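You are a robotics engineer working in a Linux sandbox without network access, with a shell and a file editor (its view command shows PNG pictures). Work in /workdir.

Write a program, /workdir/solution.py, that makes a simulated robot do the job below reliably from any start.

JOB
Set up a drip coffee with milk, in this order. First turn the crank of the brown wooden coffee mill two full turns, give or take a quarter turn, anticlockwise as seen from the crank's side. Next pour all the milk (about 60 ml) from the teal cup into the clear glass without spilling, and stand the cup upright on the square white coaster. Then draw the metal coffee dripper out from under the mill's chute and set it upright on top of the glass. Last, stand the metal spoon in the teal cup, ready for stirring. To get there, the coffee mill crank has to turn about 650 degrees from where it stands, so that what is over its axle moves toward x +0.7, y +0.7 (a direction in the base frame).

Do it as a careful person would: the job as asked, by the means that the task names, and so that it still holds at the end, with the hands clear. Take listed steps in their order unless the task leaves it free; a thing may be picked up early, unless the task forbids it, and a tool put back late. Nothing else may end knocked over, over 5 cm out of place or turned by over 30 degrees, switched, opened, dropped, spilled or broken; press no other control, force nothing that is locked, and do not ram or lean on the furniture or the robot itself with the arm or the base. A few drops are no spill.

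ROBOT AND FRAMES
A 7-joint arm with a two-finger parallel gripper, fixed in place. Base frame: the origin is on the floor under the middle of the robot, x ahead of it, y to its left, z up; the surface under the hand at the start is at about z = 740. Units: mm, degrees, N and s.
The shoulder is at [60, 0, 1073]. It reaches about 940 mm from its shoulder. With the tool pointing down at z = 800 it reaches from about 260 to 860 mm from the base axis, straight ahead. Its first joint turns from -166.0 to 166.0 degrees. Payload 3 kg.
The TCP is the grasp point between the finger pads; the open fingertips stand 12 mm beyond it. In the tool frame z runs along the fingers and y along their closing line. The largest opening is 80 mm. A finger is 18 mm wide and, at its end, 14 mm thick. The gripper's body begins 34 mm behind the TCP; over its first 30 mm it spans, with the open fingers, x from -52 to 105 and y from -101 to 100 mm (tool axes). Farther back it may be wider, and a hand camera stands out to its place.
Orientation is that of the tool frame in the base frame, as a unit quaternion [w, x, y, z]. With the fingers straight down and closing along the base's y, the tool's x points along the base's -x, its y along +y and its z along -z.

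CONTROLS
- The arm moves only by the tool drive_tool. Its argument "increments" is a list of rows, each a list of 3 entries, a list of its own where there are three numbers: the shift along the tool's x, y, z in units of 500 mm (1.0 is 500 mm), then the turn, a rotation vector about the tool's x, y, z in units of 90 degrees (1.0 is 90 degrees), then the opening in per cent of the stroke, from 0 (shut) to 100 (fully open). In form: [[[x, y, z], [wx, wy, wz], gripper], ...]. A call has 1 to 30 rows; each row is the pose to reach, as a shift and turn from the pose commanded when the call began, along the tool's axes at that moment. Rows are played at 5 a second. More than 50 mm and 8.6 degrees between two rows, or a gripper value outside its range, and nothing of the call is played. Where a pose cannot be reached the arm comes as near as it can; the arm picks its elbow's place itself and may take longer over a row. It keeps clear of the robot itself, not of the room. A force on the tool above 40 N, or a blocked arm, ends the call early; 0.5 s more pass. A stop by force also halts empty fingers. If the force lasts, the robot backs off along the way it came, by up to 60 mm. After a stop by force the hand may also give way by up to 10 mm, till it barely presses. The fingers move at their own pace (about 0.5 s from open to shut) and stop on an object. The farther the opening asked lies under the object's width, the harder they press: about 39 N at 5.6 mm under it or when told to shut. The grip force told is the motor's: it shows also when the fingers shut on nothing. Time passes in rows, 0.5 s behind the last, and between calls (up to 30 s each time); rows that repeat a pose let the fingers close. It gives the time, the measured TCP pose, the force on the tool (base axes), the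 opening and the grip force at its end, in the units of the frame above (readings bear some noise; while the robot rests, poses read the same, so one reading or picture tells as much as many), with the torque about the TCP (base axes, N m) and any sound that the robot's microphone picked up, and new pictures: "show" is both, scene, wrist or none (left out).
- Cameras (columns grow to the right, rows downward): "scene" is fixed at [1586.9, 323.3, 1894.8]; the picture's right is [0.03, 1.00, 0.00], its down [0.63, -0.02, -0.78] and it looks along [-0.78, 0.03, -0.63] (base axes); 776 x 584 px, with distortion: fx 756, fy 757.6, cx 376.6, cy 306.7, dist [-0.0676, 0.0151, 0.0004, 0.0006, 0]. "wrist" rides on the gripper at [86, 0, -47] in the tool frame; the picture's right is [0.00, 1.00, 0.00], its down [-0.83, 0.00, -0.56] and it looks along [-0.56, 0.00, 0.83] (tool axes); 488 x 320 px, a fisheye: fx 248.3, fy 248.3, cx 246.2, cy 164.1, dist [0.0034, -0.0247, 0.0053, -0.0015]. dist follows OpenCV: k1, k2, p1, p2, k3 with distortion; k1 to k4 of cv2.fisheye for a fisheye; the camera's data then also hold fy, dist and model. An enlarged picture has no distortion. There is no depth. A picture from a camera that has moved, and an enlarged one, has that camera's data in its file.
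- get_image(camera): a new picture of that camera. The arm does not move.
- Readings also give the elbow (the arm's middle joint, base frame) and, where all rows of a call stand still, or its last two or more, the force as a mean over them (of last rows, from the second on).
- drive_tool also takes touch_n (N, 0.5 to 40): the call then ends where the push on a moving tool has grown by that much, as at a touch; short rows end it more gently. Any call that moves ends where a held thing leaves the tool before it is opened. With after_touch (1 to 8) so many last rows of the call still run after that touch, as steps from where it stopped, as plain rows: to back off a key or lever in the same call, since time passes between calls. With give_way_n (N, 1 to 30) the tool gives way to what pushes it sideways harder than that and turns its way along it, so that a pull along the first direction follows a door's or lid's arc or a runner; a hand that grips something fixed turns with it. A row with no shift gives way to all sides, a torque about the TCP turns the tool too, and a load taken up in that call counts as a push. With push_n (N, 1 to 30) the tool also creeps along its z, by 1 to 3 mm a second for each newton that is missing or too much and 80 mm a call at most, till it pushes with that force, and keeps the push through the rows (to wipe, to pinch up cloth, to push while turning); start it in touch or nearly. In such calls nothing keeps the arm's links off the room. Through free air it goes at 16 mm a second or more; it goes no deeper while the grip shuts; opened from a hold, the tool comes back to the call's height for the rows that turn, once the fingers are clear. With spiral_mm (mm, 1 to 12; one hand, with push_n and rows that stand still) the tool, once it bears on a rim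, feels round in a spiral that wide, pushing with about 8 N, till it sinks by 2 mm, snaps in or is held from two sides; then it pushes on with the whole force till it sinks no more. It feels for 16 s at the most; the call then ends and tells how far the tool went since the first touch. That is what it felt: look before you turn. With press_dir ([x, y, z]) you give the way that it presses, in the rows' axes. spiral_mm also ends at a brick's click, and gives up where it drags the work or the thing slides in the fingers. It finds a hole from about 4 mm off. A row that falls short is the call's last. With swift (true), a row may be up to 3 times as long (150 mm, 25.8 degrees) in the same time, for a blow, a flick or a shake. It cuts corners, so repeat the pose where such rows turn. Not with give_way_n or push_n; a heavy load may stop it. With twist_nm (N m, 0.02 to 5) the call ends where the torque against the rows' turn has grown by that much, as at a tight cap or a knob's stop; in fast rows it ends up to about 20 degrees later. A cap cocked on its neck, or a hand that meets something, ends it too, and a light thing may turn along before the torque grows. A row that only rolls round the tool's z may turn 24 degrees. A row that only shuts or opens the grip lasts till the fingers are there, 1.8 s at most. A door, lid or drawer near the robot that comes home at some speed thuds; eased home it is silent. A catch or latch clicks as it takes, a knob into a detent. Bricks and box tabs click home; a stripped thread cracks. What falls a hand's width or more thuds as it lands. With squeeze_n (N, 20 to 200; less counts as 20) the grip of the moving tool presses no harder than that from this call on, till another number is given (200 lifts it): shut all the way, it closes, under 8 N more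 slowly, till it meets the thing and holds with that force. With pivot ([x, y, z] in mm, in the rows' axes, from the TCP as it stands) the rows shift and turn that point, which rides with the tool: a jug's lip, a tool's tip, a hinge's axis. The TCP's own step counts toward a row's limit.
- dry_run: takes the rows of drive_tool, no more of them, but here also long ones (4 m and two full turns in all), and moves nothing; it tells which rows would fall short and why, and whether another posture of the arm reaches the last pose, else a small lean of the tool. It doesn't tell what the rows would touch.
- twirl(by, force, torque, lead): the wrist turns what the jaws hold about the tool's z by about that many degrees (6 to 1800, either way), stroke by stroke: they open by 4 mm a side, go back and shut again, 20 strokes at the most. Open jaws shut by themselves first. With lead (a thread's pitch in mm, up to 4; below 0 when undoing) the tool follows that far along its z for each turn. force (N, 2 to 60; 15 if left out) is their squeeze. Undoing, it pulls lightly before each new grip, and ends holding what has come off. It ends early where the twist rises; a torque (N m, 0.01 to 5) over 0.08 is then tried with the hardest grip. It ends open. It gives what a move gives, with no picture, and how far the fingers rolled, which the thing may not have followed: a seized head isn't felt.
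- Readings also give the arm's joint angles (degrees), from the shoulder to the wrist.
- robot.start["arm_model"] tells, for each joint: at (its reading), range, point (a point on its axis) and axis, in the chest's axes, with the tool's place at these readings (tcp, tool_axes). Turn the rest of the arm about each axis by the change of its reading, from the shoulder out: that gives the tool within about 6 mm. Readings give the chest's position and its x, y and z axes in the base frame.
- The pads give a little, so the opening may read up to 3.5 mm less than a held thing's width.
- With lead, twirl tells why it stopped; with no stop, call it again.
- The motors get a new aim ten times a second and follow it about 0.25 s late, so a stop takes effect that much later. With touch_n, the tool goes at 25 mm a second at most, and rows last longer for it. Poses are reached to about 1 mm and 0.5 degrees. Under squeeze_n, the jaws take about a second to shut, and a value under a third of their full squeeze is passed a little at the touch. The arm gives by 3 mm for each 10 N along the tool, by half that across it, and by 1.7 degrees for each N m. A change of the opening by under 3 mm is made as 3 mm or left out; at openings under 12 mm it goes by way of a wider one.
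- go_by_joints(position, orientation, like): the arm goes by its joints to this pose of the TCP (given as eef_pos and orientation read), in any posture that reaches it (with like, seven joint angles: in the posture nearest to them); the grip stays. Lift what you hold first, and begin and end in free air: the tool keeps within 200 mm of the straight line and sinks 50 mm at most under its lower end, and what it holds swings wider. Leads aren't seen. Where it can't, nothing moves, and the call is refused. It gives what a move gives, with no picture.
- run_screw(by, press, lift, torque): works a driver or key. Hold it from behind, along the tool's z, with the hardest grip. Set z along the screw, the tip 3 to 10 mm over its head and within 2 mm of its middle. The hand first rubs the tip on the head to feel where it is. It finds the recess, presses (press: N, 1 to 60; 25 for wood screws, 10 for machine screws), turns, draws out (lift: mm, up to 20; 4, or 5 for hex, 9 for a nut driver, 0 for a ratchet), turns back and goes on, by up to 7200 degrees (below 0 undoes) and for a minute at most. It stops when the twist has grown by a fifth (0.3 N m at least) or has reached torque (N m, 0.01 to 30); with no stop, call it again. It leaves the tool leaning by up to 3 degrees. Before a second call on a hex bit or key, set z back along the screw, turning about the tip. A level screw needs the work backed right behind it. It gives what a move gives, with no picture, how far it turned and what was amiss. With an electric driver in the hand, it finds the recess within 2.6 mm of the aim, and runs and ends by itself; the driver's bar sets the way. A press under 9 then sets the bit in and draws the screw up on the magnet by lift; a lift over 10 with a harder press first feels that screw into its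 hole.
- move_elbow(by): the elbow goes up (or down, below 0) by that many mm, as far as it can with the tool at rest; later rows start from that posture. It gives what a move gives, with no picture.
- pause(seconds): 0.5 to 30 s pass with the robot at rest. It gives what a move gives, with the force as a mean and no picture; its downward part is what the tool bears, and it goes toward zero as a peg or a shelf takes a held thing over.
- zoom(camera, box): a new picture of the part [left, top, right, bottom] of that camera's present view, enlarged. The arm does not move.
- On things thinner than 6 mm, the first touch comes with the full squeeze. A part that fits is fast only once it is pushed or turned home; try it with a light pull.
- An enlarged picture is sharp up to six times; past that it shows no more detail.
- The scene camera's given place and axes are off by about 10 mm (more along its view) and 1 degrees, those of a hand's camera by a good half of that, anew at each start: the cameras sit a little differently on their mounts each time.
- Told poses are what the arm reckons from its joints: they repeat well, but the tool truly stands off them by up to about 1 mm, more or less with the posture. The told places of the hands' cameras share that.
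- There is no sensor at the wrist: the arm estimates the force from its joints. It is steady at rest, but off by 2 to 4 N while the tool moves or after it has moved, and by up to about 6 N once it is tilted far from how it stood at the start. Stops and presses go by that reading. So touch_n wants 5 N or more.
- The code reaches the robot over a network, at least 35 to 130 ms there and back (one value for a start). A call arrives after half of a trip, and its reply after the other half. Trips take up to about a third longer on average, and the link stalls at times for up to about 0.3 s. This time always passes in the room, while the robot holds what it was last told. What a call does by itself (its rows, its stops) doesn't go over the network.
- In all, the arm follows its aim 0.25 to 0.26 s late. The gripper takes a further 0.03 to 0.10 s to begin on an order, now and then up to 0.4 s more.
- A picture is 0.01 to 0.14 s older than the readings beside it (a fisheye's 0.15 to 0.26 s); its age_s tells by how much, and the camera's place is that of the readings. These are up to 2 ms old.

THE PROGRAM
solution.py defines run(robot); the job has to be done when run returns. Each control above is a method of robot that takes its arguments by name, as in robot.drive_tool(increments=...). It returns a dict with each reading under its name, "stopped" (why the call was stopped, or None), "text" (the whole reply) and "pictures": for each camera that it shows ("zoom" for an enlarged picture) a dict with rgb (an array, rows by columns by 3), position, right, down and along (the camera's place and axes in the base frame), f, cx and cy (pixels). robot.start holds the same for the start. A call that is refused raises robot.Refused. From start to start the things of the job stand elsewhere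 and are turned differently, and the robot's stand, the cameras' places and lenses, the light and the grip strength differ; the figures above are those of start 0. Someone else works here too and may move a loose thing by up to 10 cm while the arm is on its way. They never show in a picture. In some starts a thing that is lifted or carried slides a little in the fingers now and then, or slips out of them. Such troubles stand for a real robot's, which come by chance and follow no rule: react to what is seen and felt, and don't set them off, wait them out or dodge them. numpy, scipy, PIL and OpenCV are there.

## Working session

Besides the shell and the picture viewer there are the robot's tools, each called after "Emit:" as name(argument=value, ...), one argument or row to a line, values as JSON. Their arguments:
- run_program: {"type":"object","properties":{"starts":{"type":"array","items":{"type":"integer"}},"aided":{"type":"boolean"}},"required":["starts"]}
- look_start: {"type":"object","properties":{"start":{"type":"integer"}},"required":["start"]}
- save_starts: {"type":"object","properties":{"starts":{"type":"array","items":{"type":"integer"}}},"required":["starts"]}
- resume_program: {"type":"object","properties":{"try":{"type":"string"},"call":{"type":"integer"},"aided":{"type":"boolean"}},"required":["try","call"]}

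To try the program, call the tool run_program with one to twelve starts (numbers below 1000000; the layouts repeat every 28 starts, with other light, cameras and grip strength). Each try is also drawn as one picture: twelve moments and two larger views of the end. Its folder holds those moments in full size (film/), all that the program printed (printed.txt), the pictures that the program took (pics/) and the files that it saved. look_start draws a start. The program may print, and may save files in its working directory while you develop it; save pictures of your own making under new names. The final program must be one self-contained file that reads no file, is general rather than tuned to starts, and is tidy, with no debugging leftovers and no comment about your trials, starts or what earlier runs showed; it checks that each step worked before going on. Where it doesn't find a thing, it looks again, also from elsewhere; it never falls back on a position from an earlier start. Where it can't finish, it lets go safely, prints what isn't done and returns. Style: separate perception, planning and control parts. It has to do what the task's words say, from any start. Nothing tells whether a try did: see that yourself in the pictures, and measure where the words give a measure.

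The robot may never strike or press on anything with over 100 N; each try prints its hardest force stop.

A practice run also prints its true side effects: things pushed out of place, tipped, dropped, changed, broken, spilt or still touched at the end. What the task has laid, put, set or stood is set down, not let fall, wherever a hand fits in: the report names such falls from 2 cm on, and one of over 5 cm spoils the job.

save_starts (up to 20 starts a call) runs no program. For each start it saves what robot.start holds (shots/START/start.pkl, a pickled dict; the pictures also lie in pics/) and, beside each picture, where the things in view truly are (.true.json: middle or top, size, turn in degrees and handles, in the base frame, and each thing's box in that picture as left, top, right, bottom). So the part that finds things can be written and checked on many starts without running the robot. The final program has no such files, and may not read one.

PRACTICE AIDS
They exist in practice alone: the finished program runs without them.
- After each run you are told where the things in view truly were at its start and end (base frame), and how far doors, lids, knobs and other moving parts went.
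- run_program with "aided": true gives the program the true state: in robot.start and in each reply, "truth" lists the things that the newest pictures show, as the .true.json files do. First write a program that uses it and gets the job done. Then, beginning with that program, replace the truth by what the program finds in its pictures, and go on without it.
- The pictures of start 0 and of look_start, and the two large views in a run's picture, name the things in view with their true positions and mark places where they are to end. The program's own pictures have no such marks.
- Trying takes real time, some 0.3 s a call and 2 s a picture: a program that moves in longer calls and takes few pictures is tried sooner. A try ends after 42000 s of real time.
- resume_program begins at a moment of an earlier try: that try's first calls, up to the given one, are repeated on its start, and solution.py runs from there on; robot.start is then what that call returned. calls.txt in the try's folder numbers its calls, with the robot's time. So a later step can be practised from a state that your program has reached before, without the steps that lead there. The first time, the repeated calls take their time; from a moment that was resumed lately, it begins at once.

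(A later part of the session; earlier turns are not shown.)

```bash
cd /workdir && cat src/a_head.py src/b1_view.py
```

```text
"""Set up a drip coffee: grind, pour the milk, set the dripper on the glass, stand the spoon in the cup.

The parts are: geometry and shapes, perception, planning, control.  Units are mm and degrees,
and a pose is a 4 x 4 matrix in the base frame.
"""
from collections import namedtuple
from contextlib import suppress
from itertools import combinations, islice, product, zip_longest

import cv2
import numpy as np
from scipy import ndimage
from scipy.optimize import least_squares
from scipy.spatial.transform import Rotation


class Trouble(Exception):
    """A step went otherwise than planned."""


class NoWay(Trouble):
    """No clear way was found."""


# ======================================================================================
# Geometry and shapes
# ======================================================================================

X, Y, Z = np.eye(3)


def unit(v):
    return v / np.maximum(np.linalg.norm(v, axis=-1, keepdims=True), 1e-9)


def heading(azimuth):
    a = np.radians(azimuth)
    return np.stack([np.cos(a), np.sin(a), np.zeros_like(a)], -1)


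def bearing(v):
    return np.degrees(np.arctan2(v[1], v[0]))


def wrap(angle):
    return (angle + 180) % 360 - 180


def shift(v):
    pose = np.eye(4)
    pose[:3, 3] = v
    return pose


def turn(axis, angle=1.0):
    pose = np.eye(4)
    pose[:3, :3] = Rotation.from_rotvec(np.radians(angle) * np.asarray(axis, float)).as_matrix()
    return pose


def inverse(pose):
    return np.linalg.inv(pose)


def carry(pose, points):
    """Points given in a pose's own frame, in the outer frame."""
    return points @ np.swapaxes(pose[..., :3, :3], -1, -2) + (pose[..., None, :3, 3] if pose.ndim > 2 else pose[:3, 3])


def standing(point, azimuth=0.0):
    return shift(point) @ turn(Z, azimuth)


def tool_pose(point, azimuth, pitch):
    """Fingers toward the azimuth and pitched down from level, where the camera is on top."""
    level = np.array([[0, 0, 1, 0], [0, -1, 0, 0], [1, 0, 0, 0], [0, 0, 0, 1.0]])
    return standing(point, azimuth) @ turn(Y, pitch) @ level


def aim(pose):
    """Azimuth and pitch of a tool pose."""
    return bearing(np.cross(Z, pose[:3, 1])), np.degrees(np.arctan2(-pose[2, 2], pose[2, 0]))


def apart(a, b):
    """Distance and angle between poses."""
    trace = np.einsum('...ij,...ij', a[..., :3, :3], b[..., :3, :3])
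    return (np.linalg.norm(a[..., :3, 3] - b[..., :3, 3], axis=-1),
            np.degrees(np.arccos(np.clip((trace - 1) / 2, -1, 1))))


def resample(ways, step, step_angle):
    """Straight steps along ways (n ways of k poses each), without their first poses."""
    steps = []
    for a, b in zip(np.swapaxes(ways, 0, 1)[:-1], np.swapaxes(ways, 0, 1)[1:]):
        length, angle = apart(a, b)
        count = int(np.ceil(max(length.max() / step, angle.max() / step_angle, 0.5)))
        spin = Rotation.from_matrix(np.swapaxes(a[:, :3, :3], 1, 2) @ b[:, :3, :3]).as_rotvec()
        for share in np.arange(1, count + 1) / count:
            poses = a + (b - a) * share
            poses[:, :3, :3] = a[:, :3, :3] @ Rotation.from_rotvec(spin * share).as_matrix()
            steps.append(poses)
    return np.stack(steps, 1)


def disc(middle, radius, step):
    line = np.arange(-(radius // step), radius // step + 1.0) * step
    spots = np.stack(np.meshgrid(line, line, [0]), -1).reshape(-1, 3)
    return spots[np.linalg.norm(spots, axis=1) <= radius] + middle


def upright(spots, azimuths):
    """Poses at each spot, turned each way."""
    poses = np.tile(np.float32([turn(Z, azimuth) for azimuth in azimuths]), (len(spots), 1, 1))
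    poses[:, :3, 3] = np.repeat(spots, len(azimuths), 0)
    return poses


# A thing's own frame has its origin under its middle, on what it stands on.  The mill's x runs
# along the axle, away from the crank, and its y toward its back; the spoon's x toward its bowl.
TABLE = 740.0
Box = namedtuple('Box', 'low high')
Drum = namedtuple('Drum', 'bottom top bottom_radius top_radius')

CUP = Drum(0, 100, 27, 35)
GLASS = Drum(0, 95, 31, 36)
DRIPPER = Drum(0, 60, 31, 32)
FLANGE = Drum(0, 3, 50, 50)
COASTER = Box((-45, -45, 0), (45, 45, 4))
HANDLE = Box((-80, -5, 0), (32, 5, 10))
BOWL = Box((32, -17, 0), (80, 17, 10))
MILL_BASE = Box((-70, -65, 0), (70, 70, 12))
MILL_BACK = Box((-70, 48, 12), (70, 70, 135))
MILL_HEAD = Box((-50, -45, 125), (50, 45, 165))
HOPPER = Drum(165, 217, 22, 45)
CHUTE = Box((-11, -26, 105), (11, 0, 125))
UNDER_CHUTE = np.array([0, -15, 12.0])

# The crank's frame lies on the axle, with its z along the crank's arm.
AXLE = np.array([0, -5, 142.0])
CRANK_RADIUS = 55.0
CRANK_ARM = Box((-81, -8, -8), (-75, 8, 63))
KNOB = Box((-121, -10, 45), (-81, 10, 65))

SOLIDS = {'mill': [MILL_BASE, MILL_BACK, MILL_HEAD, HOPPER, CHUTE], 'crank': [CRANK_ARM, KNOB],
          'cup': [CUP], 'glass': [GLASS], 'dripper': [DRIPPER, FLANGE], 'coaster': [COASTER],
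          'spoon': [HANDLE, BOWL]}

CAMERA_PLACE, CAMERA_TILT = np.array([86, 0, -47.0]), 34.0      # in the tool frame
FINGER_BALLS = 12       # the first of the hand's balls


def crank_pose(mill, angle):
    """The angle counts from straight up, anticlockwise as seen from the crank's side."""
    return mill @ shift(AXLE) @ turn(X, -angle)


def displacement(name, a, b):
    """How far a thing has moved between two poses; only the spoon's turn counts."""
    points = np.outer([-60, 60] if name == 'spoon' else [0], X)
    return np.linalg.norm(carry(a, points) - carry(b, points), axis=1).max()


def distance_to(solid, points):
    """Signed distance from points, given in the solid's frame, to a box or a drum."""
    if isinstance(solid, Box):
        low, high = np.float32(solid.low), np.float32(solid.high)
        out = [np.maximum(low[i] - points[..., i], points[..., i] - high[i]) for i in range(3)]
    else:
        z = points[..., 2]
        share = np.clip((z - solid.bottom) / (solid.top - solid.bottom), 0, 1)
        radius = solid.bottom_radius + share * (solid.top_radius - solid.bottom_radius)
        out = [np.hypot(points[..., 0], points[..., 1]) - radius, np.maximum(solid.bottom - z, z - solid.top)]
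    return np.sqrt(sum(np.maximum(o, 0) ** 2 for o in out)) + np.minimum(np.maximum.reduce(out), 0)


def balls(xs, ys, zs, radius):
    return np.array([(x, y, z, radius) for x in xs for y in ys for z in zs], float)


def moved(pose, spheres):
    """Balls given in the frame of a pose, or of each of many poses, in the outer frame."""
    centres = carry(pose, spheres[:, :3])
    return np.concatenate([centres, np.broadcast_to(spheres[:, 3:], centres.shape[:-1] + (1,))], -1)


def hand_balls(opening):
    """The hand and wrist as balls (x, y, z, radius) in the tool frame."""
    pad = np.array([-1, 1]) * opening / 2
    out = np.array([-1, 1])
    return np.vstack([
        balls([-5, 5], np.r_[pad + 4 * out, pad + 10 * out], [8], 4), balls([0], pad + 9 * out, [-4], 9),
        balls([0], pad + 14 * out, [-21], 13),
        balls([0], np.linspace(-79, 79, 7), [-58, -80], 22), balls([-12, 12], np.linspace(-93, 93, 9), [-44], 8),
        balls([-48], [-16, 0, 16], [-43, -79], 4), balls([-41], [-9, 9], [-61], 11),
        balls([96], [-12, 12], [-43], 3), balls([109], [-12, 12], [-62], 3), balls([77], [-12, 12], [-57], 3),
        balls([93], [0], [-59], 15), balls([68], [0], [-70], 10), balls([45], [0], [-80], 10),
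        balls([0], [0], [-125, -155], 46), balls([0], [-55, 55], [-126], 34), balls([0], [0], [-207, -240], 56)])


def thing_balls(name):
    """A thing that is carried, as balls in its own frame."""
    if name == 'spoon':
        return np.vstack([balls(np.linspace(-75, 25, 6), [0], [5], 5), balls([45, 67], [-9, 9], [6], 7),
                          balls([75], [0], [6], 5)])
    rings = []
    for drum in SOLIDS[name]:
        for share in (0.03, 0.35, 0.66, 0.97) if drum.top > 10 else (0.5,):
            radius = drum.bottom_radius + share * (drum.top_radius - drum.bottom_radius)
            centres = heading(np.arange(0, 360, 30)) * (radius - 2) + Z * share * drum.top
            rings.append(np.c_[centres, np.full(12, 2)])
    return np.vstack(rings)


# ======================================================================================
# Perception
# ======================================================================================

class View:
    """A picture of the wrist camera, as logarithms of its colours, with the hand blanked out."""

    def __init__(self, picture, tool, opening, mount):
        self.rgb, self.tool = picture['rgb'], tool
        self.lens = np.float32(picture['dist']) if picture.get('model') == 'fisheye' else None
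        self.focal = np.float32([picture['f'], picture.get('fy', picture['f'])])
        self.centre = np.float32([picture['cx'], picture['cy']])
        told = shift(picture['position'])
        told[:3, :3] = Rotation.from_matrix(np.c_[picture['right'], picture['down'], picture['along']]).as_matrix()
        self.in_tool = inverse(tool) @ told
        self.remount(mount)
        self.logs = np.log(np.float32(self.rgb) + 10)
        self.open = np.ones(self.rgb.shape[:2], np.uint8)
        self.blurred = {}
        if self.lens is not None:
            rows, columns = np.indices(self.open.shape)
            self.open[np.hypot(columns - self.centre[0], rows - self.centre[1]) > 1.02 * self.focal[0]] = 0
        for ball in moved(tool, hand_balls(opening)[:FINGER_BALLS]):
            self.blank(ball[None] + [0, 0, 0, 1.5])

    def remount(self, mount):
        """The mount is how the camera truly sits, against where it is told to be, in the tool frame."""
        self.pose = self.tool @ mount @ self.in_tool
        self.eye, self.from_base = self.pose[:3, 3], np.float32(inverse(self.pose))

    def blank(self, spheres):
        """Take no notice of the part of the picture that the balls span."""
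        shells = spheres[:, None, :3] + spheres[:, None, 3:] * heading(np.arange(0, 360, 30)) @ self.pose[:3, :3].T
        pixels = self.project(shells).reshape(-1, 2).clip(-2000, 2000)
        cv2.fillConvexPoly(self.open, cv2.convexHull(np.int32(pixels)), 0)

    def project(self, points):
        local = carry(self.from_base, np.float32(points))
        x, y, z = local[..., 0], local[..., 1], np.maximum(local[..., 2], 1e-3)
        if self.lens is None:
            scale = 1 / z
        else:
            off = np.sqrt(x * x + y * y) + 1e-6
            angle = np.arctan(off / z)
            scale = angle * np.polyval([*self.lens[::-1], np.float32(1)], angle * angle) / off
        return np.stack([x * scale * self.focal[0] + self.centre[0], y * scale * self.focal[1] + self.centre[1]], -1)

    def rays(self, pixels):
        """Directions in the camera's own frame."""
        flat = (np.reshape(pixels, (-1, 2)) - self.centre) / self.focal
        if self.lens is not None:
            flat = cv2.fisheye.undistortPoints(flat[None], np.eye(3), np.float64(self.lens))[0]
        return unit(np.c_[flat, np.ones(len(flat))])

    def colours(self, points, blur):
        """Colours at rows of points, blurred by so many mm; not a number where the picture shows none."""
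        pixels = blur * self.focal[0] / np.linalg.norm(points[0, 0] - self.eye)
        sigma = 0.5 * 1.4 ** max(0, round(np.log(2 * pixels + 1e-3) / np.log(1.4)))
        if sigma not in self.blurred:
            self.blurred[sigma] = np.where(self.open[..., None], cv2.GaussianBlur(self.logs, None, sigma), np.float32(np.nan))
        return cv2.remap(self.blurred[sigma], self.project(points), None, cv2.INTER_LINEAR, borderValue=[np.nan] * 3)


def calibrate(views):
    """The camera's mount, from features that several views share: their rays have to meet."""
    sift = cv2.SIFT_create(contrastThreshold=0.02, enable_precise_upscale=True)
    features = []
    for view in views:
        spots, marks = sift.detectAndCompute(cv2.cvtColor(view.rgb, cv2.COLOR_RGB2GRAY), view.open)
        features.append((view.rays([spot.pt for spot in spots]), marks))
    pairs, rays = [], []
    for i, j in combinations(range(len(views)), 2):
        if np.linalg.norm(views[i].eye - views[j].eye) > 20:
            for best, second in cv2.BFMatcher().knnMatch(features[i][1], features[j][1], k=2):
                if best.distance < 0.8 * second.distance:
                    pairs.append((i, j))
                    rays.append((features[i][0][best.queryIdx], features[j][0][best.trainIdx]))
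    pairs, rays = np.array(pairs), np.array(rays)

    def mount(error):
        return shift(CAMERA_PLACE + error[:3]) @ turn(error[3:]) @ shift(-CAMERA_PLACE)

    def misses(error):
        poses = np.array([view.tool @ mount(error) @ view.in_tool for view in views])[pairs]
        sights = np.einsum('nkij,nkj->nki', poses[..., :3, :3], rays)
        planes = np.cross(unit(poses[:, 1, :3, 3] - poses[:, 0, :3, 3])[:, None], sights)
        return 400 * (planes[:, 0] * sights[:, 1]).sum(1) / np.sqrt((planes ** 2).sum((1, 2)))

    # The features of one view share the arm's own small errors, so they count as a few measurements only.
    error, spread = np.zeros(6), np.repeat([7, 0.6], 3)
    likely = np.abs(misses(error)) < 16
    doubt = 0.3 * np.sqrt(likely.sum() / (10 * len(views))) / spread

    def residuals(error, scale):
        miss = misses(error)[likely] / scale
        return np.r_[scale * np.sign(miss) * np.sqrt(np.log1p(miss ** 2)), error * doubt]
    for scale in (3, 1, 0.4):
        error = least_squares(residuals, error, x_scale=spread, args=(scale,)).x
    if (np.abs(misses(error)) < 1).sum() < 60:
        raise Trouble('the pictures share too few features to find how the camera sits')
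    return mount(error)
```

```bash
cd /workdir && cat src/b2_find.py src/b3_room.py
```

```text
# A thing is recognised by marks.  A mark is two points in the thing's frame and a weighting of
# the colours; it agrees with a picture if the first point has more of that than the second.
TEAL, GREY, BRASS = np.array([-2, 2, 0]), np.array([-2.8, 0, 2.8]), np.array([0, 3.3, -3.3])
PALE, DARK = np.array([0, 0, 2.5]), np.array([-1.4, -0.7, 0])


def ring(radius, z, count=32):
    """Points on an edge, and the way outward at each."""
    outward = heading(np.arange(count) * 360 / count)
    return outward * radius + Z * z, outward


def outline(box, eye, rounding=0, spacing=12):
    """The level edges that bound a box as an eye above sees it."""
    (x0, y0, low), (x1, y1, high) = np.add(box.low, rounding), np.subtract(box.high, rounding)
    corners = np.array([[x0, y0, 0], [x1, y0, 0], [x1, y1, 0], [x0, y1, 0], [x0, y0, 0]], float)
    points, outward = [], []
    for start, end in zip(corners, corners[1:]):
        line = np.linspace(start, end, int(np.linalg.norm(end - start) / spacing) + 2)[1:-1]
        line += Z * (low if np.cross(end - start, Z) @ (eye - start) > 0 else high)
        outward.append(unit(np.cross(end - start, eye - line)))
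        points.append(line + rounding * outward[-1])
    return np.vstack(points), np.vstack(outward)


def rod(start, end, radius, eye, count=5):
    """The two edges that a rod shows to an eye."""
    axis = np.linspace(start, end, count)
    aside = unit(np.cross(np.subtract(end, start), eye - axis))
    return np.vstack([axis + radius * aside, axis - radius * aside]), np.vstack([aside, -aside])


def across(edge, first, second, colour):
    points, outward = edge
    return np.hstack([points + first * outward, points + second * outward, np.tile(colour, (len(points), 1))])


def marks_of(name, gap, eye):
    """The gap is how far a mark's points lie from their edge: wide to search, narrow to measure."""
    def edge(line, colour, depth=10):
        return across(line, -min(gap, depth), gap, colour)

    def ridge(line, colour, width):
        return np.vstack([across(line, 0, side * (width / 2 + gap), colour) for side in (-1, 1)])

    if name == 'cup':
        parts = [edge(ring(35.2, CUP.top, 48), TEAL, 2), across(ring(31.5, CUP.top, 16), -gap, min(gap, 2), DARK),
                 across(ring(20, CUP.top - 10, 16), 10, 30, TEAL)]
    elif name == 'glass':
        parts = [ridge(ring(34.3, GLASS.top), PALE, 2.5), ridge(ring(30, 3, 8), PALE, 2.5)]
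    elif name == 'dripper':
        parts = [across(ring(29.6, DRIPPER.top), -gap, min(gap, 1.3), DARK), edge(ring(49, FLANGE.top), GREY)]
    elif name == 'coaster':
        parts = [edge(outline(COASTER, eye), PALE)]
    elif name == 'spoon':
        outward = heading(np.r_[-162:163:18])
        parts = [edge(rod([-74, 0, 9], [24, 0, 9], 4.8, 1e3 * Z, 9), GREY, 4), edge((np.tile([-80, 0, 9], (3, 1)), -X), GREY),
                 edge((outward * [24.3, 17, 0] + [55, 0, 9], outward), GREY)]
    elif name == 'hopper':
        parts = [edge(ring(44.5, HOPPER.top), BRASS), across(ring(8, HOPPER.top - 25, 8), 25, 0, BRASS)]
    elif name == 'mill':
        parts = [marks_of('hopper', gap, eye), edge(rod(AXLE - 55 * X, AXLE - 72 * X, 4, eye), GREY, 4)]
        parts += [edge(outline(box, eye, rounding, 8), DARK) for box, rounding in ((MILL_BASE, 1), (MILL_HEAD, 5))]
    else:
        near, far = (np.array([x, 0, CRANK_RADIUS]) for x in (KNOB.high[0], KNOB.low[0]))
        aside = unit(np.cross(X, eye - far))
        end = far + 9.5 * heading(np.linspace(-40, 40, 4))[:, :2] @ [np.sign(eye[0] - far[0]) * np.cross(aside, X), aside]
        middle, half = np.add(*CRANK_ARM) / 2, np.subtract(CRANK_ARM.high, CRANK_ARM.low) / 2
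        arm = rod(middle - 26 * Z, middle + 28 * Z, np.abs(unit(np.cross(Z, eye - middle))) @ half, eye, 7)
        parts = [edge(rod(near - 6 * X, far + 4 * X, 9.5, eye, 6), DARK), across((end, -X), -gap - 3, gap + 3, DARK),
                 edge(arm, GREY, 3)]
    return np.vstack(parts)


def agreement(sightings, poses, blur):
    """How well the marks agree with their views, from -1 to 1, for each of many poses of the thing."""
    total, count = np.zeros(len(poses)), np.zeros(len(poses))
    for view, marks in sightings:
        for part in np.array_split(np.arange(len(poses)), len(poses) // 4000 + 1):
            colours = view.colours(carry(np.float32(poses[part]), np.float32(marks[:, :6]).reshape(-1, 3)), blur)
            response = np.tanh(np.einsum('pmc,mc->pm', colours[:, ::2] - colours[:, 1::2], np.float32(marks[:, 6:])))
            total[part] += np.nansum(response, 1)
            count[part] += np.isfinite(response).sum(1)
    return total / np.maximum(count + 3, 0.4 * max(len(marks) for _, marks in sightings))


def unhidden(eye, points, things):
    """Which points the things, given as (name, pose), do not hide from the eye, or from each of many."""
    steps, sights = np.geomspace(5, 300, 22), (eye - points)[..., None, :]
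    way, ahead = points[:, None] + unit(sights) * steps[:, None], steps < np.linalg.norm(sights, axis=-1)
    clear = np.ones(ahead.shape[:-1], bool)
    for name, pose in things:
        local = carry(inverse(pose), way)
        for solid in SOLIDS[name]:
            clear &= ~(ahead & (distance_to(solid, local) < -1.5)).any(-1)
    return clear


def sight(name, views, pose, gap, things=()):
    """Each view with the marks of a thing that it can show."""
    sightings = []
    for view in views:
        marks = marks_of(name, gap, carry(inverse(pose), view.eye))
        sightings.append((view, marks[unhidden(view.eye, carry(pose, (marks[:, :3] + marks[:, 3:6]) / 2), things)]))
    return [(view, marks) for view, marks in sightings if len(marks) > 3]


def refine(name, views, pose, nudges, things):
    """Climb to the pose that agrees best; nudges(size) are the small moves allowed, in the thing's frame."""
    score = 0
    for gap, sizes in ((3, (2, 1)), (1.5, (1, 0.5, 0.25))):
        own = [(name, pose)] if name in ('mill', 'dripper') else []
        sightings = sight(name, views, pose, gap, things + own)
        if not sightings:
            return pose, 0
        for size in sizes:
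            moves = np.array([np.eye(4), *nudges(size), *nudges(-size)])
            for _ in range(6):
                scores = agreement(sightings, pose @ moves, gap / 2)
                pose, score = pose @ moves[scores.argmax()], scores.max()
                if scores.argmax() == 0:
                    break
    return pose, score


def on_the_flat(turning):
    return lambda size: [shift(size * X), shift(size * Y)] + [turn(Z, size)] * turning


def search(name, views, poses, nudges, things, tries=4):
    """The best of many poses, refined, and its agreement."""
    marks = marks_of(name, 4, 1e3 * Z)
    for some, kept in ((marks[::3], len(poses) // 30 + 200), (marks, 200)):
        poses = poses[np.argsort(-agreement([(view, some) for view in views], poses, 2))[:kept]]
    found = []
    while len(poses) and len(found) < tries:
        found.append(refine(name, views, poses[0], nudges, things))
        length, angle = apart(poses, poses[0])
        poses = poses[(length > 12) | (angle > 15)]
    return max(found, key=lambda fit: fit[1])

def wood_like(colours, wood):
    """Whether colours could be the table's, in light or shade."""
    off = colours - wood
    return (np.abs(np.diff(off, axis=-1)).max(-1) < 0.14) & (off[..., 1] > -0.7) & (off[..., 1] < 0.4)


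def plane_sweep(view, others, wood):
    """For every second pixel: the point at which the other views match it best, and if it is wood."""
    rows, columns = np.indices(view.open.shape)[:, ::2, ::2]
    sights = np.float32(view.rays(np.stack([columns, rows], -1)) @ view.pose[:3, :3].T).reshape(*rows.shape, 3)
    slopes = sights / np.maximum(-sights[..., 2:], 0.15)
    own = view.colours(view.eye + 400 * sights, 1.5)
    usable = np.isfinite(own[..., 0]) & (sights[..., 2] < -0.15)
    own = np.nan_to_num(own, nan=4)
    guide = own - own.mean(-1, keepdims=True) * 0.6
    offsets = list(product(range(-4, 5, 2), repeat=2))
    kin = [np.exp(-np.abs(np.roll(guide, offset, (0, 1)) - guide).sum(-1) / 0.15) for offset in offsets]
    depths = np.r_[view.eye[2], 1 / np.linspace(1 / (view.eye[2] - TABLE), 1 / 150, 72)]
    costs = []
    for depth in depths:
        misfits = []
        for other in others:
            off = other.colours(np.float32(view.eye + slopes * depth), 1.5) - own
            unseen = np.isnan(off[..., 0])
            off[unseen] = 0
            misfit = np.abs(off - 0.7 * cv2.blur(off.mean(-1), (7, 7))[..., None]).sum(-1)
            misfits.append(cv2.blur(np.where(unseen, np.float32(0.5), np.minimum(misfit, 0.7)), (3, 3)))
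        cost = np.tensordot(np.float32([0.4, 0.4, 0.2]), np.sort(misfits, 0)[:3], 1)
        costs.append(sum(weight * np.roll(cost, offset, (0, 1)) for weight, offset in zip(kin, offsets)) / sum(kin))
    costs, wooden = np.array(costs), wood_like(own, wood)
    costs[:2] -= 0.03       # floor and table are likelier than anything between
    costs[1] -= 0.1 * wooden
    depth = np.where(usable & (costs.min(0) < 0.4), depths[costs.argmin(0)], np.nan)
    return np.dstack([view.eye + slopes * depth[..., None], wooden])


def surface_points(views, wood):
    """Points from the table up on which more views agree than see past them, and which are wood."""
    clouds = []
    for view in views:
        middle = view.eye + 450 * view.pose[:3, 2]
        alike = sorted(views, key=lambda other: np.linalg.norm(other.eye + 450 * other.pose[:3, 2] - middle))
        clouds.append(plane_sweep(view, alike[1:7], wood))
    points = np.concatenate([cloud[cloud[..., 2] > TABLE - 1] for cloud in clouds])
    agree, differ = np.zeros((2, len(points)))
    for view, cloud in zip(views, clouds):
        column, row = np.int32(np.round(view.project(points[:, :3]).clip(-9, 9999) / 2)).T
        inside = (column >= 0) & (column < cloud.shape[1]) & (row >= 0) & (row < cloud.shape[0])
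        beyond = np.where(inside, points[:, 2] - cloud[row * inside, column * inside, 2], np.nan)
        agree += np.abs(beyond) < 10
        differ += beyond > 30
    points = points[(agree >= 2) & (agree > differ + 1)]
    return points[:, :3], points[:, 3] > 0


class Room:
    """Maps of the bare table and of what else stands about."""
    CELL, SIZE = 6.0, np.array([220, 220, 85])

    def __init__(self, middle, points, wooden):
        self.corner = np.float32([*(middle[:2] - self.CELL * self.SIZE[:2] / 2), TABLE])
        inside = (np.abs(points[:, :2] - middle[:2]) < self.CELL * (self.SIZE[:2] / 2 - 1)).all(1)
        self.points, wooden = points[inside], wooden[inside]
        wood = self.tally(self.points[wooden & (self.points[:, 2] < TABLE + 3)])
        other = self.tally(self.points[~wooden & (self.points[:, 2] < TABLE + 15)])
        patches, _ = ndimage.label(ndimage.binary_opening(ndimage.binary_closing(wood > other / 4), iterations=2))
        self.bare = patches == 1 + np.bincount(patches.ravel(), minlength=2)[1:].argmax()
        self.near_table = ndimage.distance_transform_edt(~self.bare) * self.CELL < 60
        self.flat_things = self.near_table & ndimage.binary_dilation(other > wood / 2)
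        self.gaps = self.footings = None

    def cells(self, points):
        cells = np.int32((points - self.corner) / self.CELL + 0.5).clip(0, self.SIZE - 1)
        return cells[..., 0], cells[..., 1], cells[..., 2]

    def tally(self, points):
        counts = np.zeros(self.SIZE[:2])
        np.add.at(counts, self.cells(points)[:2], 1)
        return counts

    def leave_out(self, things):
        """The things of the job, given as (name, pose), have shapes of their own and are no clutter."""
        points = self.points[self.points[:, 2] > TABLE + 8]
        ground = self.corner + self.CELL * np.moveaxis(np.indices((*self.SIZE[:2], 1)), 0, -1)[:, :, 0]
        for name, pose in things:
            for solid in SOLIDS[name]:
                local = carry(inverse(pose), points)
                points = points[np.minimum(distance_to(solid, local), distance_to(solid, local - 20 * Z)) > 16]
                self.bare |= distance_to(solid, carry(inverse(pose), ground)) < (36 if name in ('cup', 'glass') else 14)
        counts = np.zeros(self.SIZE, np.float32)
        np.add.at(counts, self.cells(points), 1)
        sure = (counts > 0) & (ndimage.uniform_filter(counts, 3) * 27 > 5.5)
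        clumps = sure * ndimage.label(ndimage.maximum_filter(sure, 5))[0]
        sure &= np.bincount(clumps.ravel())[clumps] > 60
        # The camera sees little of what rises behind a tall thing, so that is taken as filled.
        tall = self.corner + self.CELL * np.argwhere(sure)
        tall = tall[tall[:, 2] > TABLE + 140]
        for step in range(30, 200, 15):
            sure[self.cells(tall + step * (unit(tall * [1, 1, 0]) + 1.3 * Z))] = True
        filled = np.logical_or.accumulate(sure[..., ::-1], axis=2)[..., ::-1]
        filled[0, 0, 0] = True
        self.gaps = np.float32(ndimage.distance_transform_edt(~filled) * self.CELL)
        self.footings = ndimage.distance_transform_edt(ndimage.binary_closing(self.bare) & ~filled[..., 0]) * self.CELL

    def gap(self, points):
        """Distance to the clutter."""
        return self.gaps[self.cells(points)]

    def footing(self, points):
        """Distance to the nearest place that is not bare table."""
        return self.footings[self.cells(points)[:2]]
```

```bash
cd /workdir && cat src/b4_scene.py
```

```text
class Scene:
    """Where everything is, as far as the pictures tell."""
    SURE = {'hopper': 0.4, 'mill': 0.76, 'knob': 0.35, 'cup': 0.52, 'glass': 0.42, 'dripper': 0.44, 'coaster': 0.6, 'spoon': 0.52}
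    SEARCH = {'coaster': (6, range(0, 90, 10)), 'spoon': (5, range(0, 360, 6))}

    def __init__(self, first_view):
        self.first_view, self.mount = first_view, np.eye(4)
        self.at, self.seen = {}, set()      # seen: found in a picture since it was last handled
        self.room = self.wood = None

    def top(self, name):
        solid = SOLIDS[name][0]
        return carry(self.at[name], Z * (solid.top if isinstance(solid, Drum) else solid.high[2]))

    def stands_on(self, name, other, tolerance):
        return {name, other} <= self.seen and np.linalg.norm(self.at[name][:3, 3] - self.top(other)) < tolerance

    def opaque(self, *without):
        return [(name, pose) for name, pose in self.at.items() if name not in (*without, 'glass')]

    def support(self, name, points):
        """Height of what a thing would stand on, at each of the points."""
        heights = np.full(len(points), TABLE)
        for other in {'cup': ['coaster'], 'dripper': ['coaster', 'mill', 'glass']}.get(name, []):
            if other in self.at:
                top = self.top(other)[2]
                local = carry(inverse(self.at[other]), points * [1, 1, 0] + Z * (top - 1))
                heights[distance_to(SOLIDS[other][0], local) < 0] = top
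        return heights

    def window(self, tool, target, radius):
        """The part of the wrist picture that shows a ball round the target, if that is worth enlarging."""
        view = self.first_view
        target = carry(view.tool @ inverse(tool), target)
        half = view.focal[0] * np.arctan(radius / np.linalg.norm(target - view.eye))
        if half > 140:
            return None
        middle = np.clip(view.project(target), half, np.array(view.open.shape[::-1]) - 1 - half)
        return [int(edge) for edge in (*(middle - half), *(middle + half))]

    # ---- single things ---------------------------------------------------------------

    def look(self, name, views, middle, radius, where=None):
        """The best fit for a thing upright within the radius, and its agreement."""
        step, azimuths = self.SEARCH.get(name, (4, [bearing(self.at.get(name, np.eye(4))[:3, 0])]))
        spots = disc(middle, radius, step)
        if where is not None and where[self.room.cells(spots)[:2]].any():
            spots = spots[where[self.room.cells(spots)[:2]]]
        spots[:, 2] = self.support(name, spots)
        things = self.opaque(name, *(['mill', 'crank'] if name == 'hopper' else []))
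        return search(name, views, upright(spots, azimuths), on_the_flat(name in self.SEARCH), things)

    def find(self, name, views, radius):
        """Update a thing's place, if it is seen within the radius; a fit at its old place needs less agreement."""
        pose, score = max((self.look(name, views, self.at[name][:3, 3], within, self.room.near_table) for within in (6, radius)),
                          key=lambda fit: fit[1])
        if score < self.SURE[name] * (0.7 if displacement(name, pose, self.at[name]) < 8 else 1):
            return False
        self.at[name] = pose
        self.seen.add(name)
        return True

    def rate(self, part, views, pose, gap, mill):
        """Agreement of the mill or its knob at a pose."""
        sightings = sight(part, views, pose, gap, self.opaque('mill', 'crank') + [('mill', mill)])
        return agreement(sightings, pose[None], gap / 2)[0] if sightings else 0

    def best_crank(self, views, mill, angles, gap):
        return max((self.rate('knob', views, crank_pose(mill, angle), gap, mill), angle) for angle in angles)

    def find_mill(self, views, radius, swing):
        """Update the mill's place, if it is seen within the radius and the swing; tells its crank's angle.

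        The mill looks much the same turned by quarters, so the knob decides between them.
        """
        hopper, score = self.look('hopper', views, self.at['mill'][:3, 3], radius)
        if score < self.SURE['hopper']:
            return None
        fits, azimuths = [], bearing(self.at['mill'][:3, 0]) + np.arange(-swing, swing, 5)
        for quarter in np.array_split(upright(hopper[None, :3, 3], azimuths), swing // 45):
            mill = max(quarter, key=lambda pose: self.rate('mill', views, pose, 4, pose))
            mill, score = refine('mill', views, np.float64(mill), on_the_flat(True), self.opaque('mill', 'crank'))
            knob_score, angle = self.best_crank(views, mill, range(0, 360, 5), 3)
            fits.append((score + knob_score, angle, mill))
        score, angle, mill = max(fits, key=lambda fit: fit[0])
        if score < self.SURE['mill']:
            return None
        self.at['mill'] = mill
        return self.find_crank(views, angle)

    def find_crank(self, views, about):
        """The crank's angle, if its knob is seen near the angle given."""
        score, angle = self.best_crank(views, self.at['mill'], about + np.arange(-20, 21), 1.5)
        if score < self.SURE['knob']:
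            return None
        self.at['crank'] = crank_pose(self.at['mill'], angle)
        return angle

    def shows_milk(self, name, views):
        """Whether the bottom of the cup or the glass, seen through its mouth, is paler than wood."""
        floor, top, palest = disc(8 * Z, 20, 4), SOLIDS[name][0].top, []
        for view in views:
            eye = carry(inverse(self.at[name]), view.eye)
            mouth = floor + (eye - floor) * (top - 8) / (eye[2] - 8)
            colours = view.colours(carry(self.at[name], floor)[None], 1)[0]
            palest += list(colours[(np.hypot(mouth[:, 0], mouth[:, 1]) < 28) & np.isfinite(colours[:, 0])].min(1))
        if len(palest) < 15:
            raise Trouble(f'the bottom of the {name} is not to be seen')
        return np.percentile(palest, 70) > self.wood.min() + 0.35

    def shows_cup(self, view):
        """Whether a view from beside the rim has teal where the cup should be."""
        colours = view.colours(carry(self.at['cup'], ring(22, CUP.top - 10)[0])[None], 1)[0]
        return (colours @ TEAL > 0.3).sum() > (colours @ TEAL <= 0.3).sum()

    def left_at_cup(self, name):
        return name not in self.seen and np.linalg.norm((self.at[name] - self.at['cup'])[:2, 3]) < 70

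    def shows_spoon_in_cup(self, views, earlier_views):
        """Whether the handle leans out over the rim: a bar darker than both its sides that was not there before."""
        poses = np.array([self.at['cup'] @ turn(Z, azimuth) @ shift([29, 0, CUP.top]) @ turn(Y, lean)
                          for azimuth in range(0, 360, 3) for lean in range(8, 37, 4)])
        axis = carry(poses, np.outer(np.arange(4, 41, 4), Z))

        def darkness(view):
            aside = 9 * unit(np.cross(poses[:, None, :3, 2], view.eye - axis))
            left, middle, right = (view.colours(axis + side * aside, 1)[..., 0] for side in (-1, 0, 1))
            return np.nan_to_num(np.tanh(4 * (np.minimum(left, right) - middle))).mean(1)
        now, before = (np.mean([darkness(view) for view in some], 0) for some in (views, earlier_views))
        return (now - np.maximum(before, 0)).max() > 0.4

    @staticmethod
    def grip_on(name, view, grip):
        """How a held thing sits in the fingers, if plainly otherwise than before: the spoon swings, the others slide."""
        def swing(angle):
            return shift(grip[:3, 3]) @ turn(Y, angle) @ shift(-grip[:3, 3])

        def nudges(size):
            return [shift(size * Y / 2)] + ([swing(size)] if name == 'spoon' else [shift(size * X), shift(size * Z)])
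        if name == 'spoon':
            moves = [swing(angle) for angle in range(-10, 41)]
        else:
            moves = [shift(slide) for slide in product(range(-10, 11, 2), [0], range(-30, 7, 2))]
        before = view.tool @ inverse(grip)
        pose, score = search(name, [view], before @ np.array(moves), nudges, [], 3)
        if score < 0.35:
            return grip
        then, now = agreement(sight(name, [view], pose, 2), np.array([before, pose]), 1)
        return inverse(pose) @ view.tool if then < now * (0.6 + displacement(name, before, pose) / 70) else grip

    # ---- the whole table -------------------------------------------------------------

    def sketch(self, views, middle):
        """Find how the camera sits, and first places of the tall things; tells whether all were seen."""
        self.at, self.room, self.mount = {}, None, calibrate(views)
        for view in (self.first_view, *views):
            view.remount(self.mount)
        for name, look in (('mill', 'hopper'), ('cup', 'cup'), ('glass', 'glass')):
            pose, score = self.look(look, views, middle, 1000)
            if score < 0.7 * self.SURE[look]:
                return False
            self.at[name] = pose
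        return True

    def survey(self, views):
        """After a sketch, find the other things and map the room; tells whether all were seen."""
        around = np.concatenate([carry(self.at[name], ring(70, 0)[0]) for name in ('cup', 'glass')])[None]
        self.wood = np.nanmedian(np.concatenate([view.colours(around, 3)[0] for view in views]), 0)
        middle = np.mean([self.at[name][:3, 3] for name in ('mill', 'cup', 'glass')], 0)
        room = self.room = Room(middle, *surface_points(views, self.wood))
        if self.find_mill(views, 20, 180) is not None:
            self.at['dripper'] = self.at['mill'] @ shift(UNDER_CHUTE)
        for name in ('coaster', 'spoon'):
            pose, score = self.look(name, views, middle, 700, room.flat_things)
            if score > 0.7 * self.SURE[name]:
                self.at[name] = pose
        room.leave_out(self.at.items())
        self.seen = set(self.at)
        return len(self.at) == len(SOLIDS)
```

```bash
cd /workdir && sed -n 1,260p src/c_plan.py
```

```text
# ======================================================================================
# Planning
# ======================================================================================

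HOVER = TABLE + 390     # height from which the arm may change its posture freely
LIFTS = (125, 235)      # heights at which a thing is carried: over the cup, or over the mill
OVER = 22.0             # height over its place from which a thing is set down
TOO_COSTLY = 70.0       # a route that costs more comes too near things or the arm's limits
OPEN = 80.0
OPENING = {'cup': OPEN, 'dripper': OPEN, 'spoon': 32.0, 'knob': 36.0}
WIDTH = {'cup': 68, 'dripper': 62, 'spoon': 10, 'knob': 20}

# The knob is fixed to the crank and the mill is loose, so the hand either rolls along with the
# knob (pinch) or lets it turn between the fingers.  Rolls are about the axle, at the stroke's
# start and end; the lean is toward the mill.  They keep the hand and its camera off the mill.
Stroke = namedtuple('Stroke', 'start end rolls lean pinch')
STROKES = [Stroke(0, 45, (72, 27), 25, True), Stroke(45, 70, (68, 43), 32, True),
           Stroke(70, 90, (63, 43), 32, True), Stroke(90, 110, (60, 40), 32, True),
           Stroke(110, 185, (48, 54), 34, False), Stroke(185, 230, (60, 15), 28, True),
           Stroke(230, 295, (75, 10), 22, True), Stroke(295, 360, (50, 50), 20, False)]

Route = namedtuple('Route', 'cost grip pose joints legs side grasp')


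class Kinematics:
    """The arm's geometry, for many postures at a time."""

    def __init__(self, start):
        model = start['arm_model']
        axes, origin = np.array(start['chest axes']).T, np.array(start['chest position'])
        self.rest, self.limits = np.array(model['at']), np.array(model['range'])
        self.points = np.array(model['point']) @ axes.T + origin
        self.axes = unit(np.array(model['axis']) @ axes.T)
        self.skews = [np.cross(np.eye(3), axis) for axis in self.axes]
        self.tcp = axes @ model['tcp'] + origin
        self.tool_axes = Rotation.from_matrix(axes @ np.array(model['tool_axes']).T).as_matrix()
        self.shoulder = self.points[0]

    def forward(self, joints):
        """Place and axes of the tool, and each joint's place and axis."""
        axes, offset = np.tile(np.eye(3), (len(joints), 1, 1)), np.zeros((len(joints), 3))
        places, directions = [], []
        for j, skew in enumerate(self.skews):
            places.append(axes @ self.points[j] + offset)
            directions.append(axes @ self.axes[j])
            angle = np.radians(joints[:, j] - self.rest[j])[:, None, None]
            axes = axes @ (np.eye(3) + np.sin(angle) * skew + (1 - np.cos(angle)) * (skew @ skew))
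            offset = places[-1] - axes @ self.points[j]
        return axes @ self.tcp + offset, axes @ self.tool_axes, np.stack(places, 1), np.stack(directions, 1)

    def poses(self, joints):
        poses = np.tile(np.eye(4), (len(joints), 1, 1))
        poses[:, :3, 3], poses[:, :3, :3] = self.forward(joints)[:2]
        return poses

    def forearm_balls(self, joints):
        """From the wrist to the elbow; toward the wrist the forearm bulges to one side."""
        _, _, places, directions = self.forward(joints)
        spans = np.stack([places[:, 3] - places[:, 5], -directions[:, 4], directions[:, 5]], 1)
        table = np.array([(share, 0, 0, 60) for share in np.linspace(0, 1, 5)]
                         + [(0, 0, 82, 52), (0, 55, 92, 34), (0, 110, 85, 34), (0, 160, 45, 48)])
        return np.dstack([places[:, 5, None] + table[:, :3] @ spans, np.tile(table[:, 3], (len(joints), 1))])

    def follow(self, poses, joints, rounds=4, relax=0):
        """Least joint motion toward the poses, as the arm moves; relaxing also shuns joint limits."""
        middle, half = self.limits.mean(1), np.diff(self.limits)[:, 0] / 2
        for i in range(relax + rounds):
            tcp, axes, places, directions = self.forward(joints)
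            error = np.c_[(poses[:, :3, 3] - tcp) / 400,
                          Rotation.from_matrix(poses[:, :3, :3] @ np.swapaxes(axes, 1, 2)).as_rotvec()]
            slope = np.concatenate([np.cross(directions, tcp[:, None] - places) / 400, directions], 2)
            slope_t = np.swapaxes(slope, 1, 2)
            ease = np.zeros((len(joints), 7, 1))
            if i < relax:
                ease[..., 0] = -0.3 * ((joints - middle) / half) ** 5
                ease[:, 2, 0] -= 0.15 * np.radians(joints[:, 2])
            change = ease + slope @ np.linalg.solve(slope_t @ slope + 3e-4 * np.eye(6), error[..., None] - slope_t @ ease)
            change = np.degrees(change[..., 0])
            joints = np.clip(joints + change / np.maximum(1, np.abs(change).max(1, keepdims=True) / 25), *self.limits.T)
        return joints, 400 * np.linalg.norm(error, axis=1)

    def strain(self, joints):
        """Cost of postures near a joint's limit, stretched, bent back or with the elbow aside."""
        room = np.minimum(joints - self.limits[:, 0], self.limits[:, 1] - joints)
        near = np.maximum(0, 1 - room / [45, 20, 60, 12, 20, 20, 20])
        awkward = np.c_[50 - joints[:, 3], -37 - joints[:, 1], np.abs(joints[:, 2]) - 55]
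        return 5 * (near ** 2).sum(1) + ((np.maximum(0, awkward) / [12, 6, 12]) ** 2).sum(1)

    def postures(self, pose):
        """A few unlike postures that reach the pose."""
        seeds = np.array([[bearing(pose[:3, 3] - self.shoulder) + side, 15, -side, 115, forearm, 75, wrist]
                          for side in (-25, 25) for forearm in (-120, 0, 120) for wrist in (-160, -45, 70)])
        joints, error = self.follow(np.tile(pose, (len(seeds), 1, 1)), seeds, rounds=6, relax=24)
        found = []
        for i in np.argsort(self.strain(joints) + np.abs(joints[:, 2]) / 100):
            if error[i] < 1 and all(np.abs(joints[i] - other).max() > 40 for other in found):
                found.append(joints[i])
        return found[:3]


class Planner:
    """Chooses grips and ways by trying many, leg by leg, against the arm's reach and the room."""

    def __init__(self, kinematics, scene):
        self.kinematics, self.scene = kinematics, scene

    def outward(self, point):
        return bearing(point - self.kinematics.shoulder)

    def gap(self, spheres, name):
        local = carry(np.float32(inverse(self.scene.at[name])), spheres[..., :3])
        return np.min([(distance_to(solid, local) - spheres[..., 3]).min(-1) for solid in SOLIDS[name]], 0)

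    def crowding(self, spheres, without):
        """Cost of coming near anything, for n ways with their balls at (n, m, 4)."""
        spheres = np.float32(spheres)
        centres, radii = spheres[..., :3], spheres[..., 3]
        gaps = np.array([(centres[..., 2] - TABLE - radii).min(1)]
                        + [self.gap(spheres, name) for name in self.scene.at if name not in without])
        cost = (4 * np.maximum(0, 1 - gaps / 20) ** 2 + 20 * np.maximum(0, 1 - gaps / 4) ** 2).sum(0)
        loose = (self.scene.room.gap(centres) - radii).min(1) if self.scene.room else np.inf
        return cost + 6 * np.clip(1 - loose / 30, 0, 3) ** 2 + np.where(gaps.min(0) < -1, np.inf, 0)

    def extend(self, routes, ways, opening=OPEN, held=None, without=(), side=False, keep=16):
        """Add a leg to each route in every way that ways(route) yields, and keep the best.

        A side leg is a way out from the route's present pose, which the route does not go on from.
        """
        options = [(route, list(way), penalty) for route in routes for way, penalty in ways(route)]
        if not options:
            return []
        paths = resample(np.array([[route.pose] + way for route, way, _ in options]), 35, 12)
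        joints = np.array([route.joints for route, _, _ in options])
        costs = np.array([route.cost + penalty for route, _, penalty in options], float)
        strain, forearms = np.zeros(len(options)), []
        for poses in np.swapaxes(paths, 0, 1):
            after, error = self.kinematics.follow(poses, joints)
            stride = np.abs(after - joints).max(1)
            costs += np.where(error > 2, np.inf, stride / 150 + np.maximum(0, stride - 20) / 4)
            joints, strain = after, np.maximum(strain, self.kinematics.strain(after))
            forearms.append(self.kinematics.forearm_balls(after))
        forearms = np.stack(forearms, 1)
        costs += strain
        load = thing_balls(held) if held else np.zeros((0, 4))
        grips, starts = (np.array(column)[:, None] for column in zip(*((route.grip, route.pose) for route, _, _ in options)))
        # Only near a leg's ends and down at the table may the hand come close to things.
        leeway = np.min([apart(paths, starts)[0], apart(paths, paths[:, -1:])[0], paths[..., 2, 3] - TABLE - 15], 0)
        berths = np.clip(leeway / 10, 0, 7)
        for chunk in np.array_split(np.flatnonzero(np.isfinite(costs)), len(options) // 64 + 1):
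            if len(chunk):
                hand = moved(paths[chunk], hand_balls(opening))
                hand[..., 3] += berths[chunk, :, None]
                spheres = np.concatenate([hand, moved(paths[chunk] @ inverse(grips[chunk]), load), forearms[chunk, :, :1]], 2)
                costs[chunk] += self.cramping(spheres.reshape(len(chunk), -1, 4))
                spheres = np.concatenate([spheres, forearms[chunk] + [0, 0, 0, 6]], 2)
                costs[chunk] += self.crowding(spheres.reshape(len(chunk), -1, 4), (*without, held))
        best = {}
        for i in np.argsort(costs):
            if not np.isfinite(costs[i]) or len(best) == keep:
                break
            route, way, _ = options[i]
            if side:
                route = route._replace(cost=costs[i], side=(way, joints[i]))
            else:
                route = route._replace(cost=costs[i], pose=way[-1], joints=joints[i], legs=route.legs + [way])
            best.setdefault((route.pose.round(1).tobytes(), tuple(np.round(route.joints[[2, 4, 6]] / 90))), route)
        return list(best.values())

    def cramping(self, spheres):
        """Cost of coming near the arm's own column."""
        offset = spheres[..., :3] - self.kinematics.shoulder
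        offset[..., 2] = np.maximum(offset[..., 2] - 30, 0)
        gap = (np.linalg.norm(offset, axis=-1) - spheres[..., 3]).min(1) - 90
        return 10 * np.maximum(0, 1 - gap / 40) ** 2

    # ---- legs that all things share --------------------------------------------------

    @staticmethod
    def first(routes, purpose):
        if not routes or routes[0].cost > TOO_COSTLY:
            raise NoWay(f'no clear way to {purpose}')
        return routes[0]

    def reach(self, name, grasps, back):
        """Routes that begin at the grasps (pose of the thing, grip, penalty), each with its way in."""
        routes = [Route(penalty, grip, thing @ grip, joints, [], None, thing @ grip) for thing, grip, penalty in grasps
                  for joints in self.kinematics.postures(thing @ grip)]
        return self.extend(routes, lambda route: self.ways_up(route.pose @ shift(-back * Z)), OPENING[name],
                           without=[name], side=True, keep=24)

    @staticmethod
    def ways_up(low):
        """Ways between a low pose and the hovering height, straight or stepping aside first."""
        azimuth, pitch = aim(low)
        asides = [(0, 0, 0), (0, 0, 20), (40, 0, 0), (20, -35, 20), (35, -70, 0), (35, -70, 30), (60, -140, 0)]
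        for swing, aside, back in {(side * swing, side * aside, back) for swing, aside, back in asides for side in (-1, 1)}:
            beside = low[:3, 3] + aside * heading(azimuth + 90) - back * heading(azimuth)
            swung = standing(beside, swing) @ shift(-low[:3, 3]) @ low
            for steeper in {0, np.clip(pitch, 60, 120) - pitch}:
                above = shift(Z * max(0, HOVER - low[2, 3])) @ swung @ turn(Y, -steeper)
                yield [low, swung if aside or back else low, above], abs(swing) / 80 + np.hypot(aside, back) / 70

    def touched(self, route, opening):
        """The things that the hand is at already."""
        return [name for name in self.scene.at if self.gap(moved(route.pose, hand_balls(opening)), name) < 0]

    def back_off(self, routes, opening):
        """The empty hand out of whatever it is at, best the way that it came."""
        def ways(route):
            for up, back, penalty in ((12, 60, 0), (0, 50, 1), (35, 35, 2), (60, 0, 4)):
                yield [shift(up * Z) @ route.pose @ shift(-back * Z)], penalty
        return self.extend(routes, ways, opening, without=self.touched(routes[0], opening))

    def rise(self, routes, opening):
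        """From wherever the empty hand is to the hovering height, in many more ways."""
        def ways(route):
            yield from self.ways_up(route.pose)
            pitch = aim(route.pose)[1]
            for first, swing, steeper in product((30, 120), (0, -50, 50), {0, np.clip(pitch, 60, 120) - pitch}):
                for aside in [0 * Z, *(130 * heading(np.arange(0, 360, 45)))]:
                    spot = route.pose[:3, 3] * [1, 1, 0] + aside + Z * max(HOVER - 50, route.pose[2, 3])
                    above = standing(spot, swing) @ shift(-route.pose[:3, 3]) @ route.pose @ turn(Y, -steeper)
                    yield [route.pose, shift(first * Z) @ route.pose, above], 0.5 + abs(swing) / 80 + any(aside)
        return self.extend(routes, ways, opening, without=self.touched(routes[0], opening), side=True, keep=1)

    def sweep(self, start, end):
        """Cost of going from one posture to another by the joints."""
        postures = np.linspace(start, end, 20)
        hand = moved(self.kinematics.poses(postures), hand_balls(OPEN)).reshape(1, -1, 4)
        forearm = self.kinematics.forearm_balls(postures).reshape(1, -1, 4)
        return (self.crowding(np.hstack([hand, forearm]), ()) + self.cramping(hand))[0]

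    def detour(self, start, end):
        """Poses and postures between two postures, folded up high and round the column."""
        azimuths = [self.outward(pose[:3, 3]) for pose in self.kinematics.poses(np.array([start, end]))]
        folded = [[azimuth, -15, 0, 120, 0, 70, np.clip(joints[6], -120, 60)] for azimuth, joints in zip(azimuths, (start, end))]
        postures = np.linspace(*folded, int(abs(azimuths[1] - azimuths[0]) / 60) + 2)
        return list(zip(self.kinematics.poses(postures), postures))

    def viewpoints(self, target, distance, swing, elevation, screens):
        """High poses and postures from which the wrist camera sees a target past the screens; the likest first."""
        aside, steeper, flipped = np.array(list(product(range(-80, 81, 20), range(-24, 37, 6), (0, 1)))).T
        azimuths = self.outward(target) + swing + aside + 180 * flipped
        slopes = np.where(flipped, 180 - elevation - steeper, elevation + steeper)
        sights = heading(azimuths) * np.cos(np.radians(slopes))[:, None] - Z * np.sin(np.radians(slopes))[:, None]
        shown = unhidden(target - distance * sights[:, None], target + ring(30, 0, 12)[0], screens).mean(1)
        for i in np.argsort(np.abs(aside) / 20 + np.abs(steeper) / 6 + 2.5 * flipped - 16 * shown):
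            pose = tool_pose(target - distance * sights[i], azimuths[i] + 180, 180 - slopes[i] - CAMERA_TILT) @ shift(-CAMERA_PLACE)
            pose = shift(sights[i] * max(0, HOVER - 60 - pose[2, 3]) / sights[i, 2]) @ pose
            for joints in self.kinematics.postures(pose)[:1]:
                if self.kinematics.strain(joints[None])[0] + self.sweep(joints, joints) < 1.5:
                    yield pose, joints

    def take_round(self, name):
        """Take the cup or the dripper from the side and above, just under its rim."""
        spot, top = self.scene.at[name][:3, 3], SOLIDS[name][0].top
        grasps = [(standing(spot, self.outward(spot) + swing), tool_pose([-short, 0, top - 15], 0, pitch),
                   abs(swing) / 100 + penalty)
                  for swing in range(-100, 101, 20) for pitch, short, penalty in ((52, 3, 0), (40, 6, 1), (66, 0, 0.5))]
        return self.lift(self.reach(name, grasps, 75), name)
```

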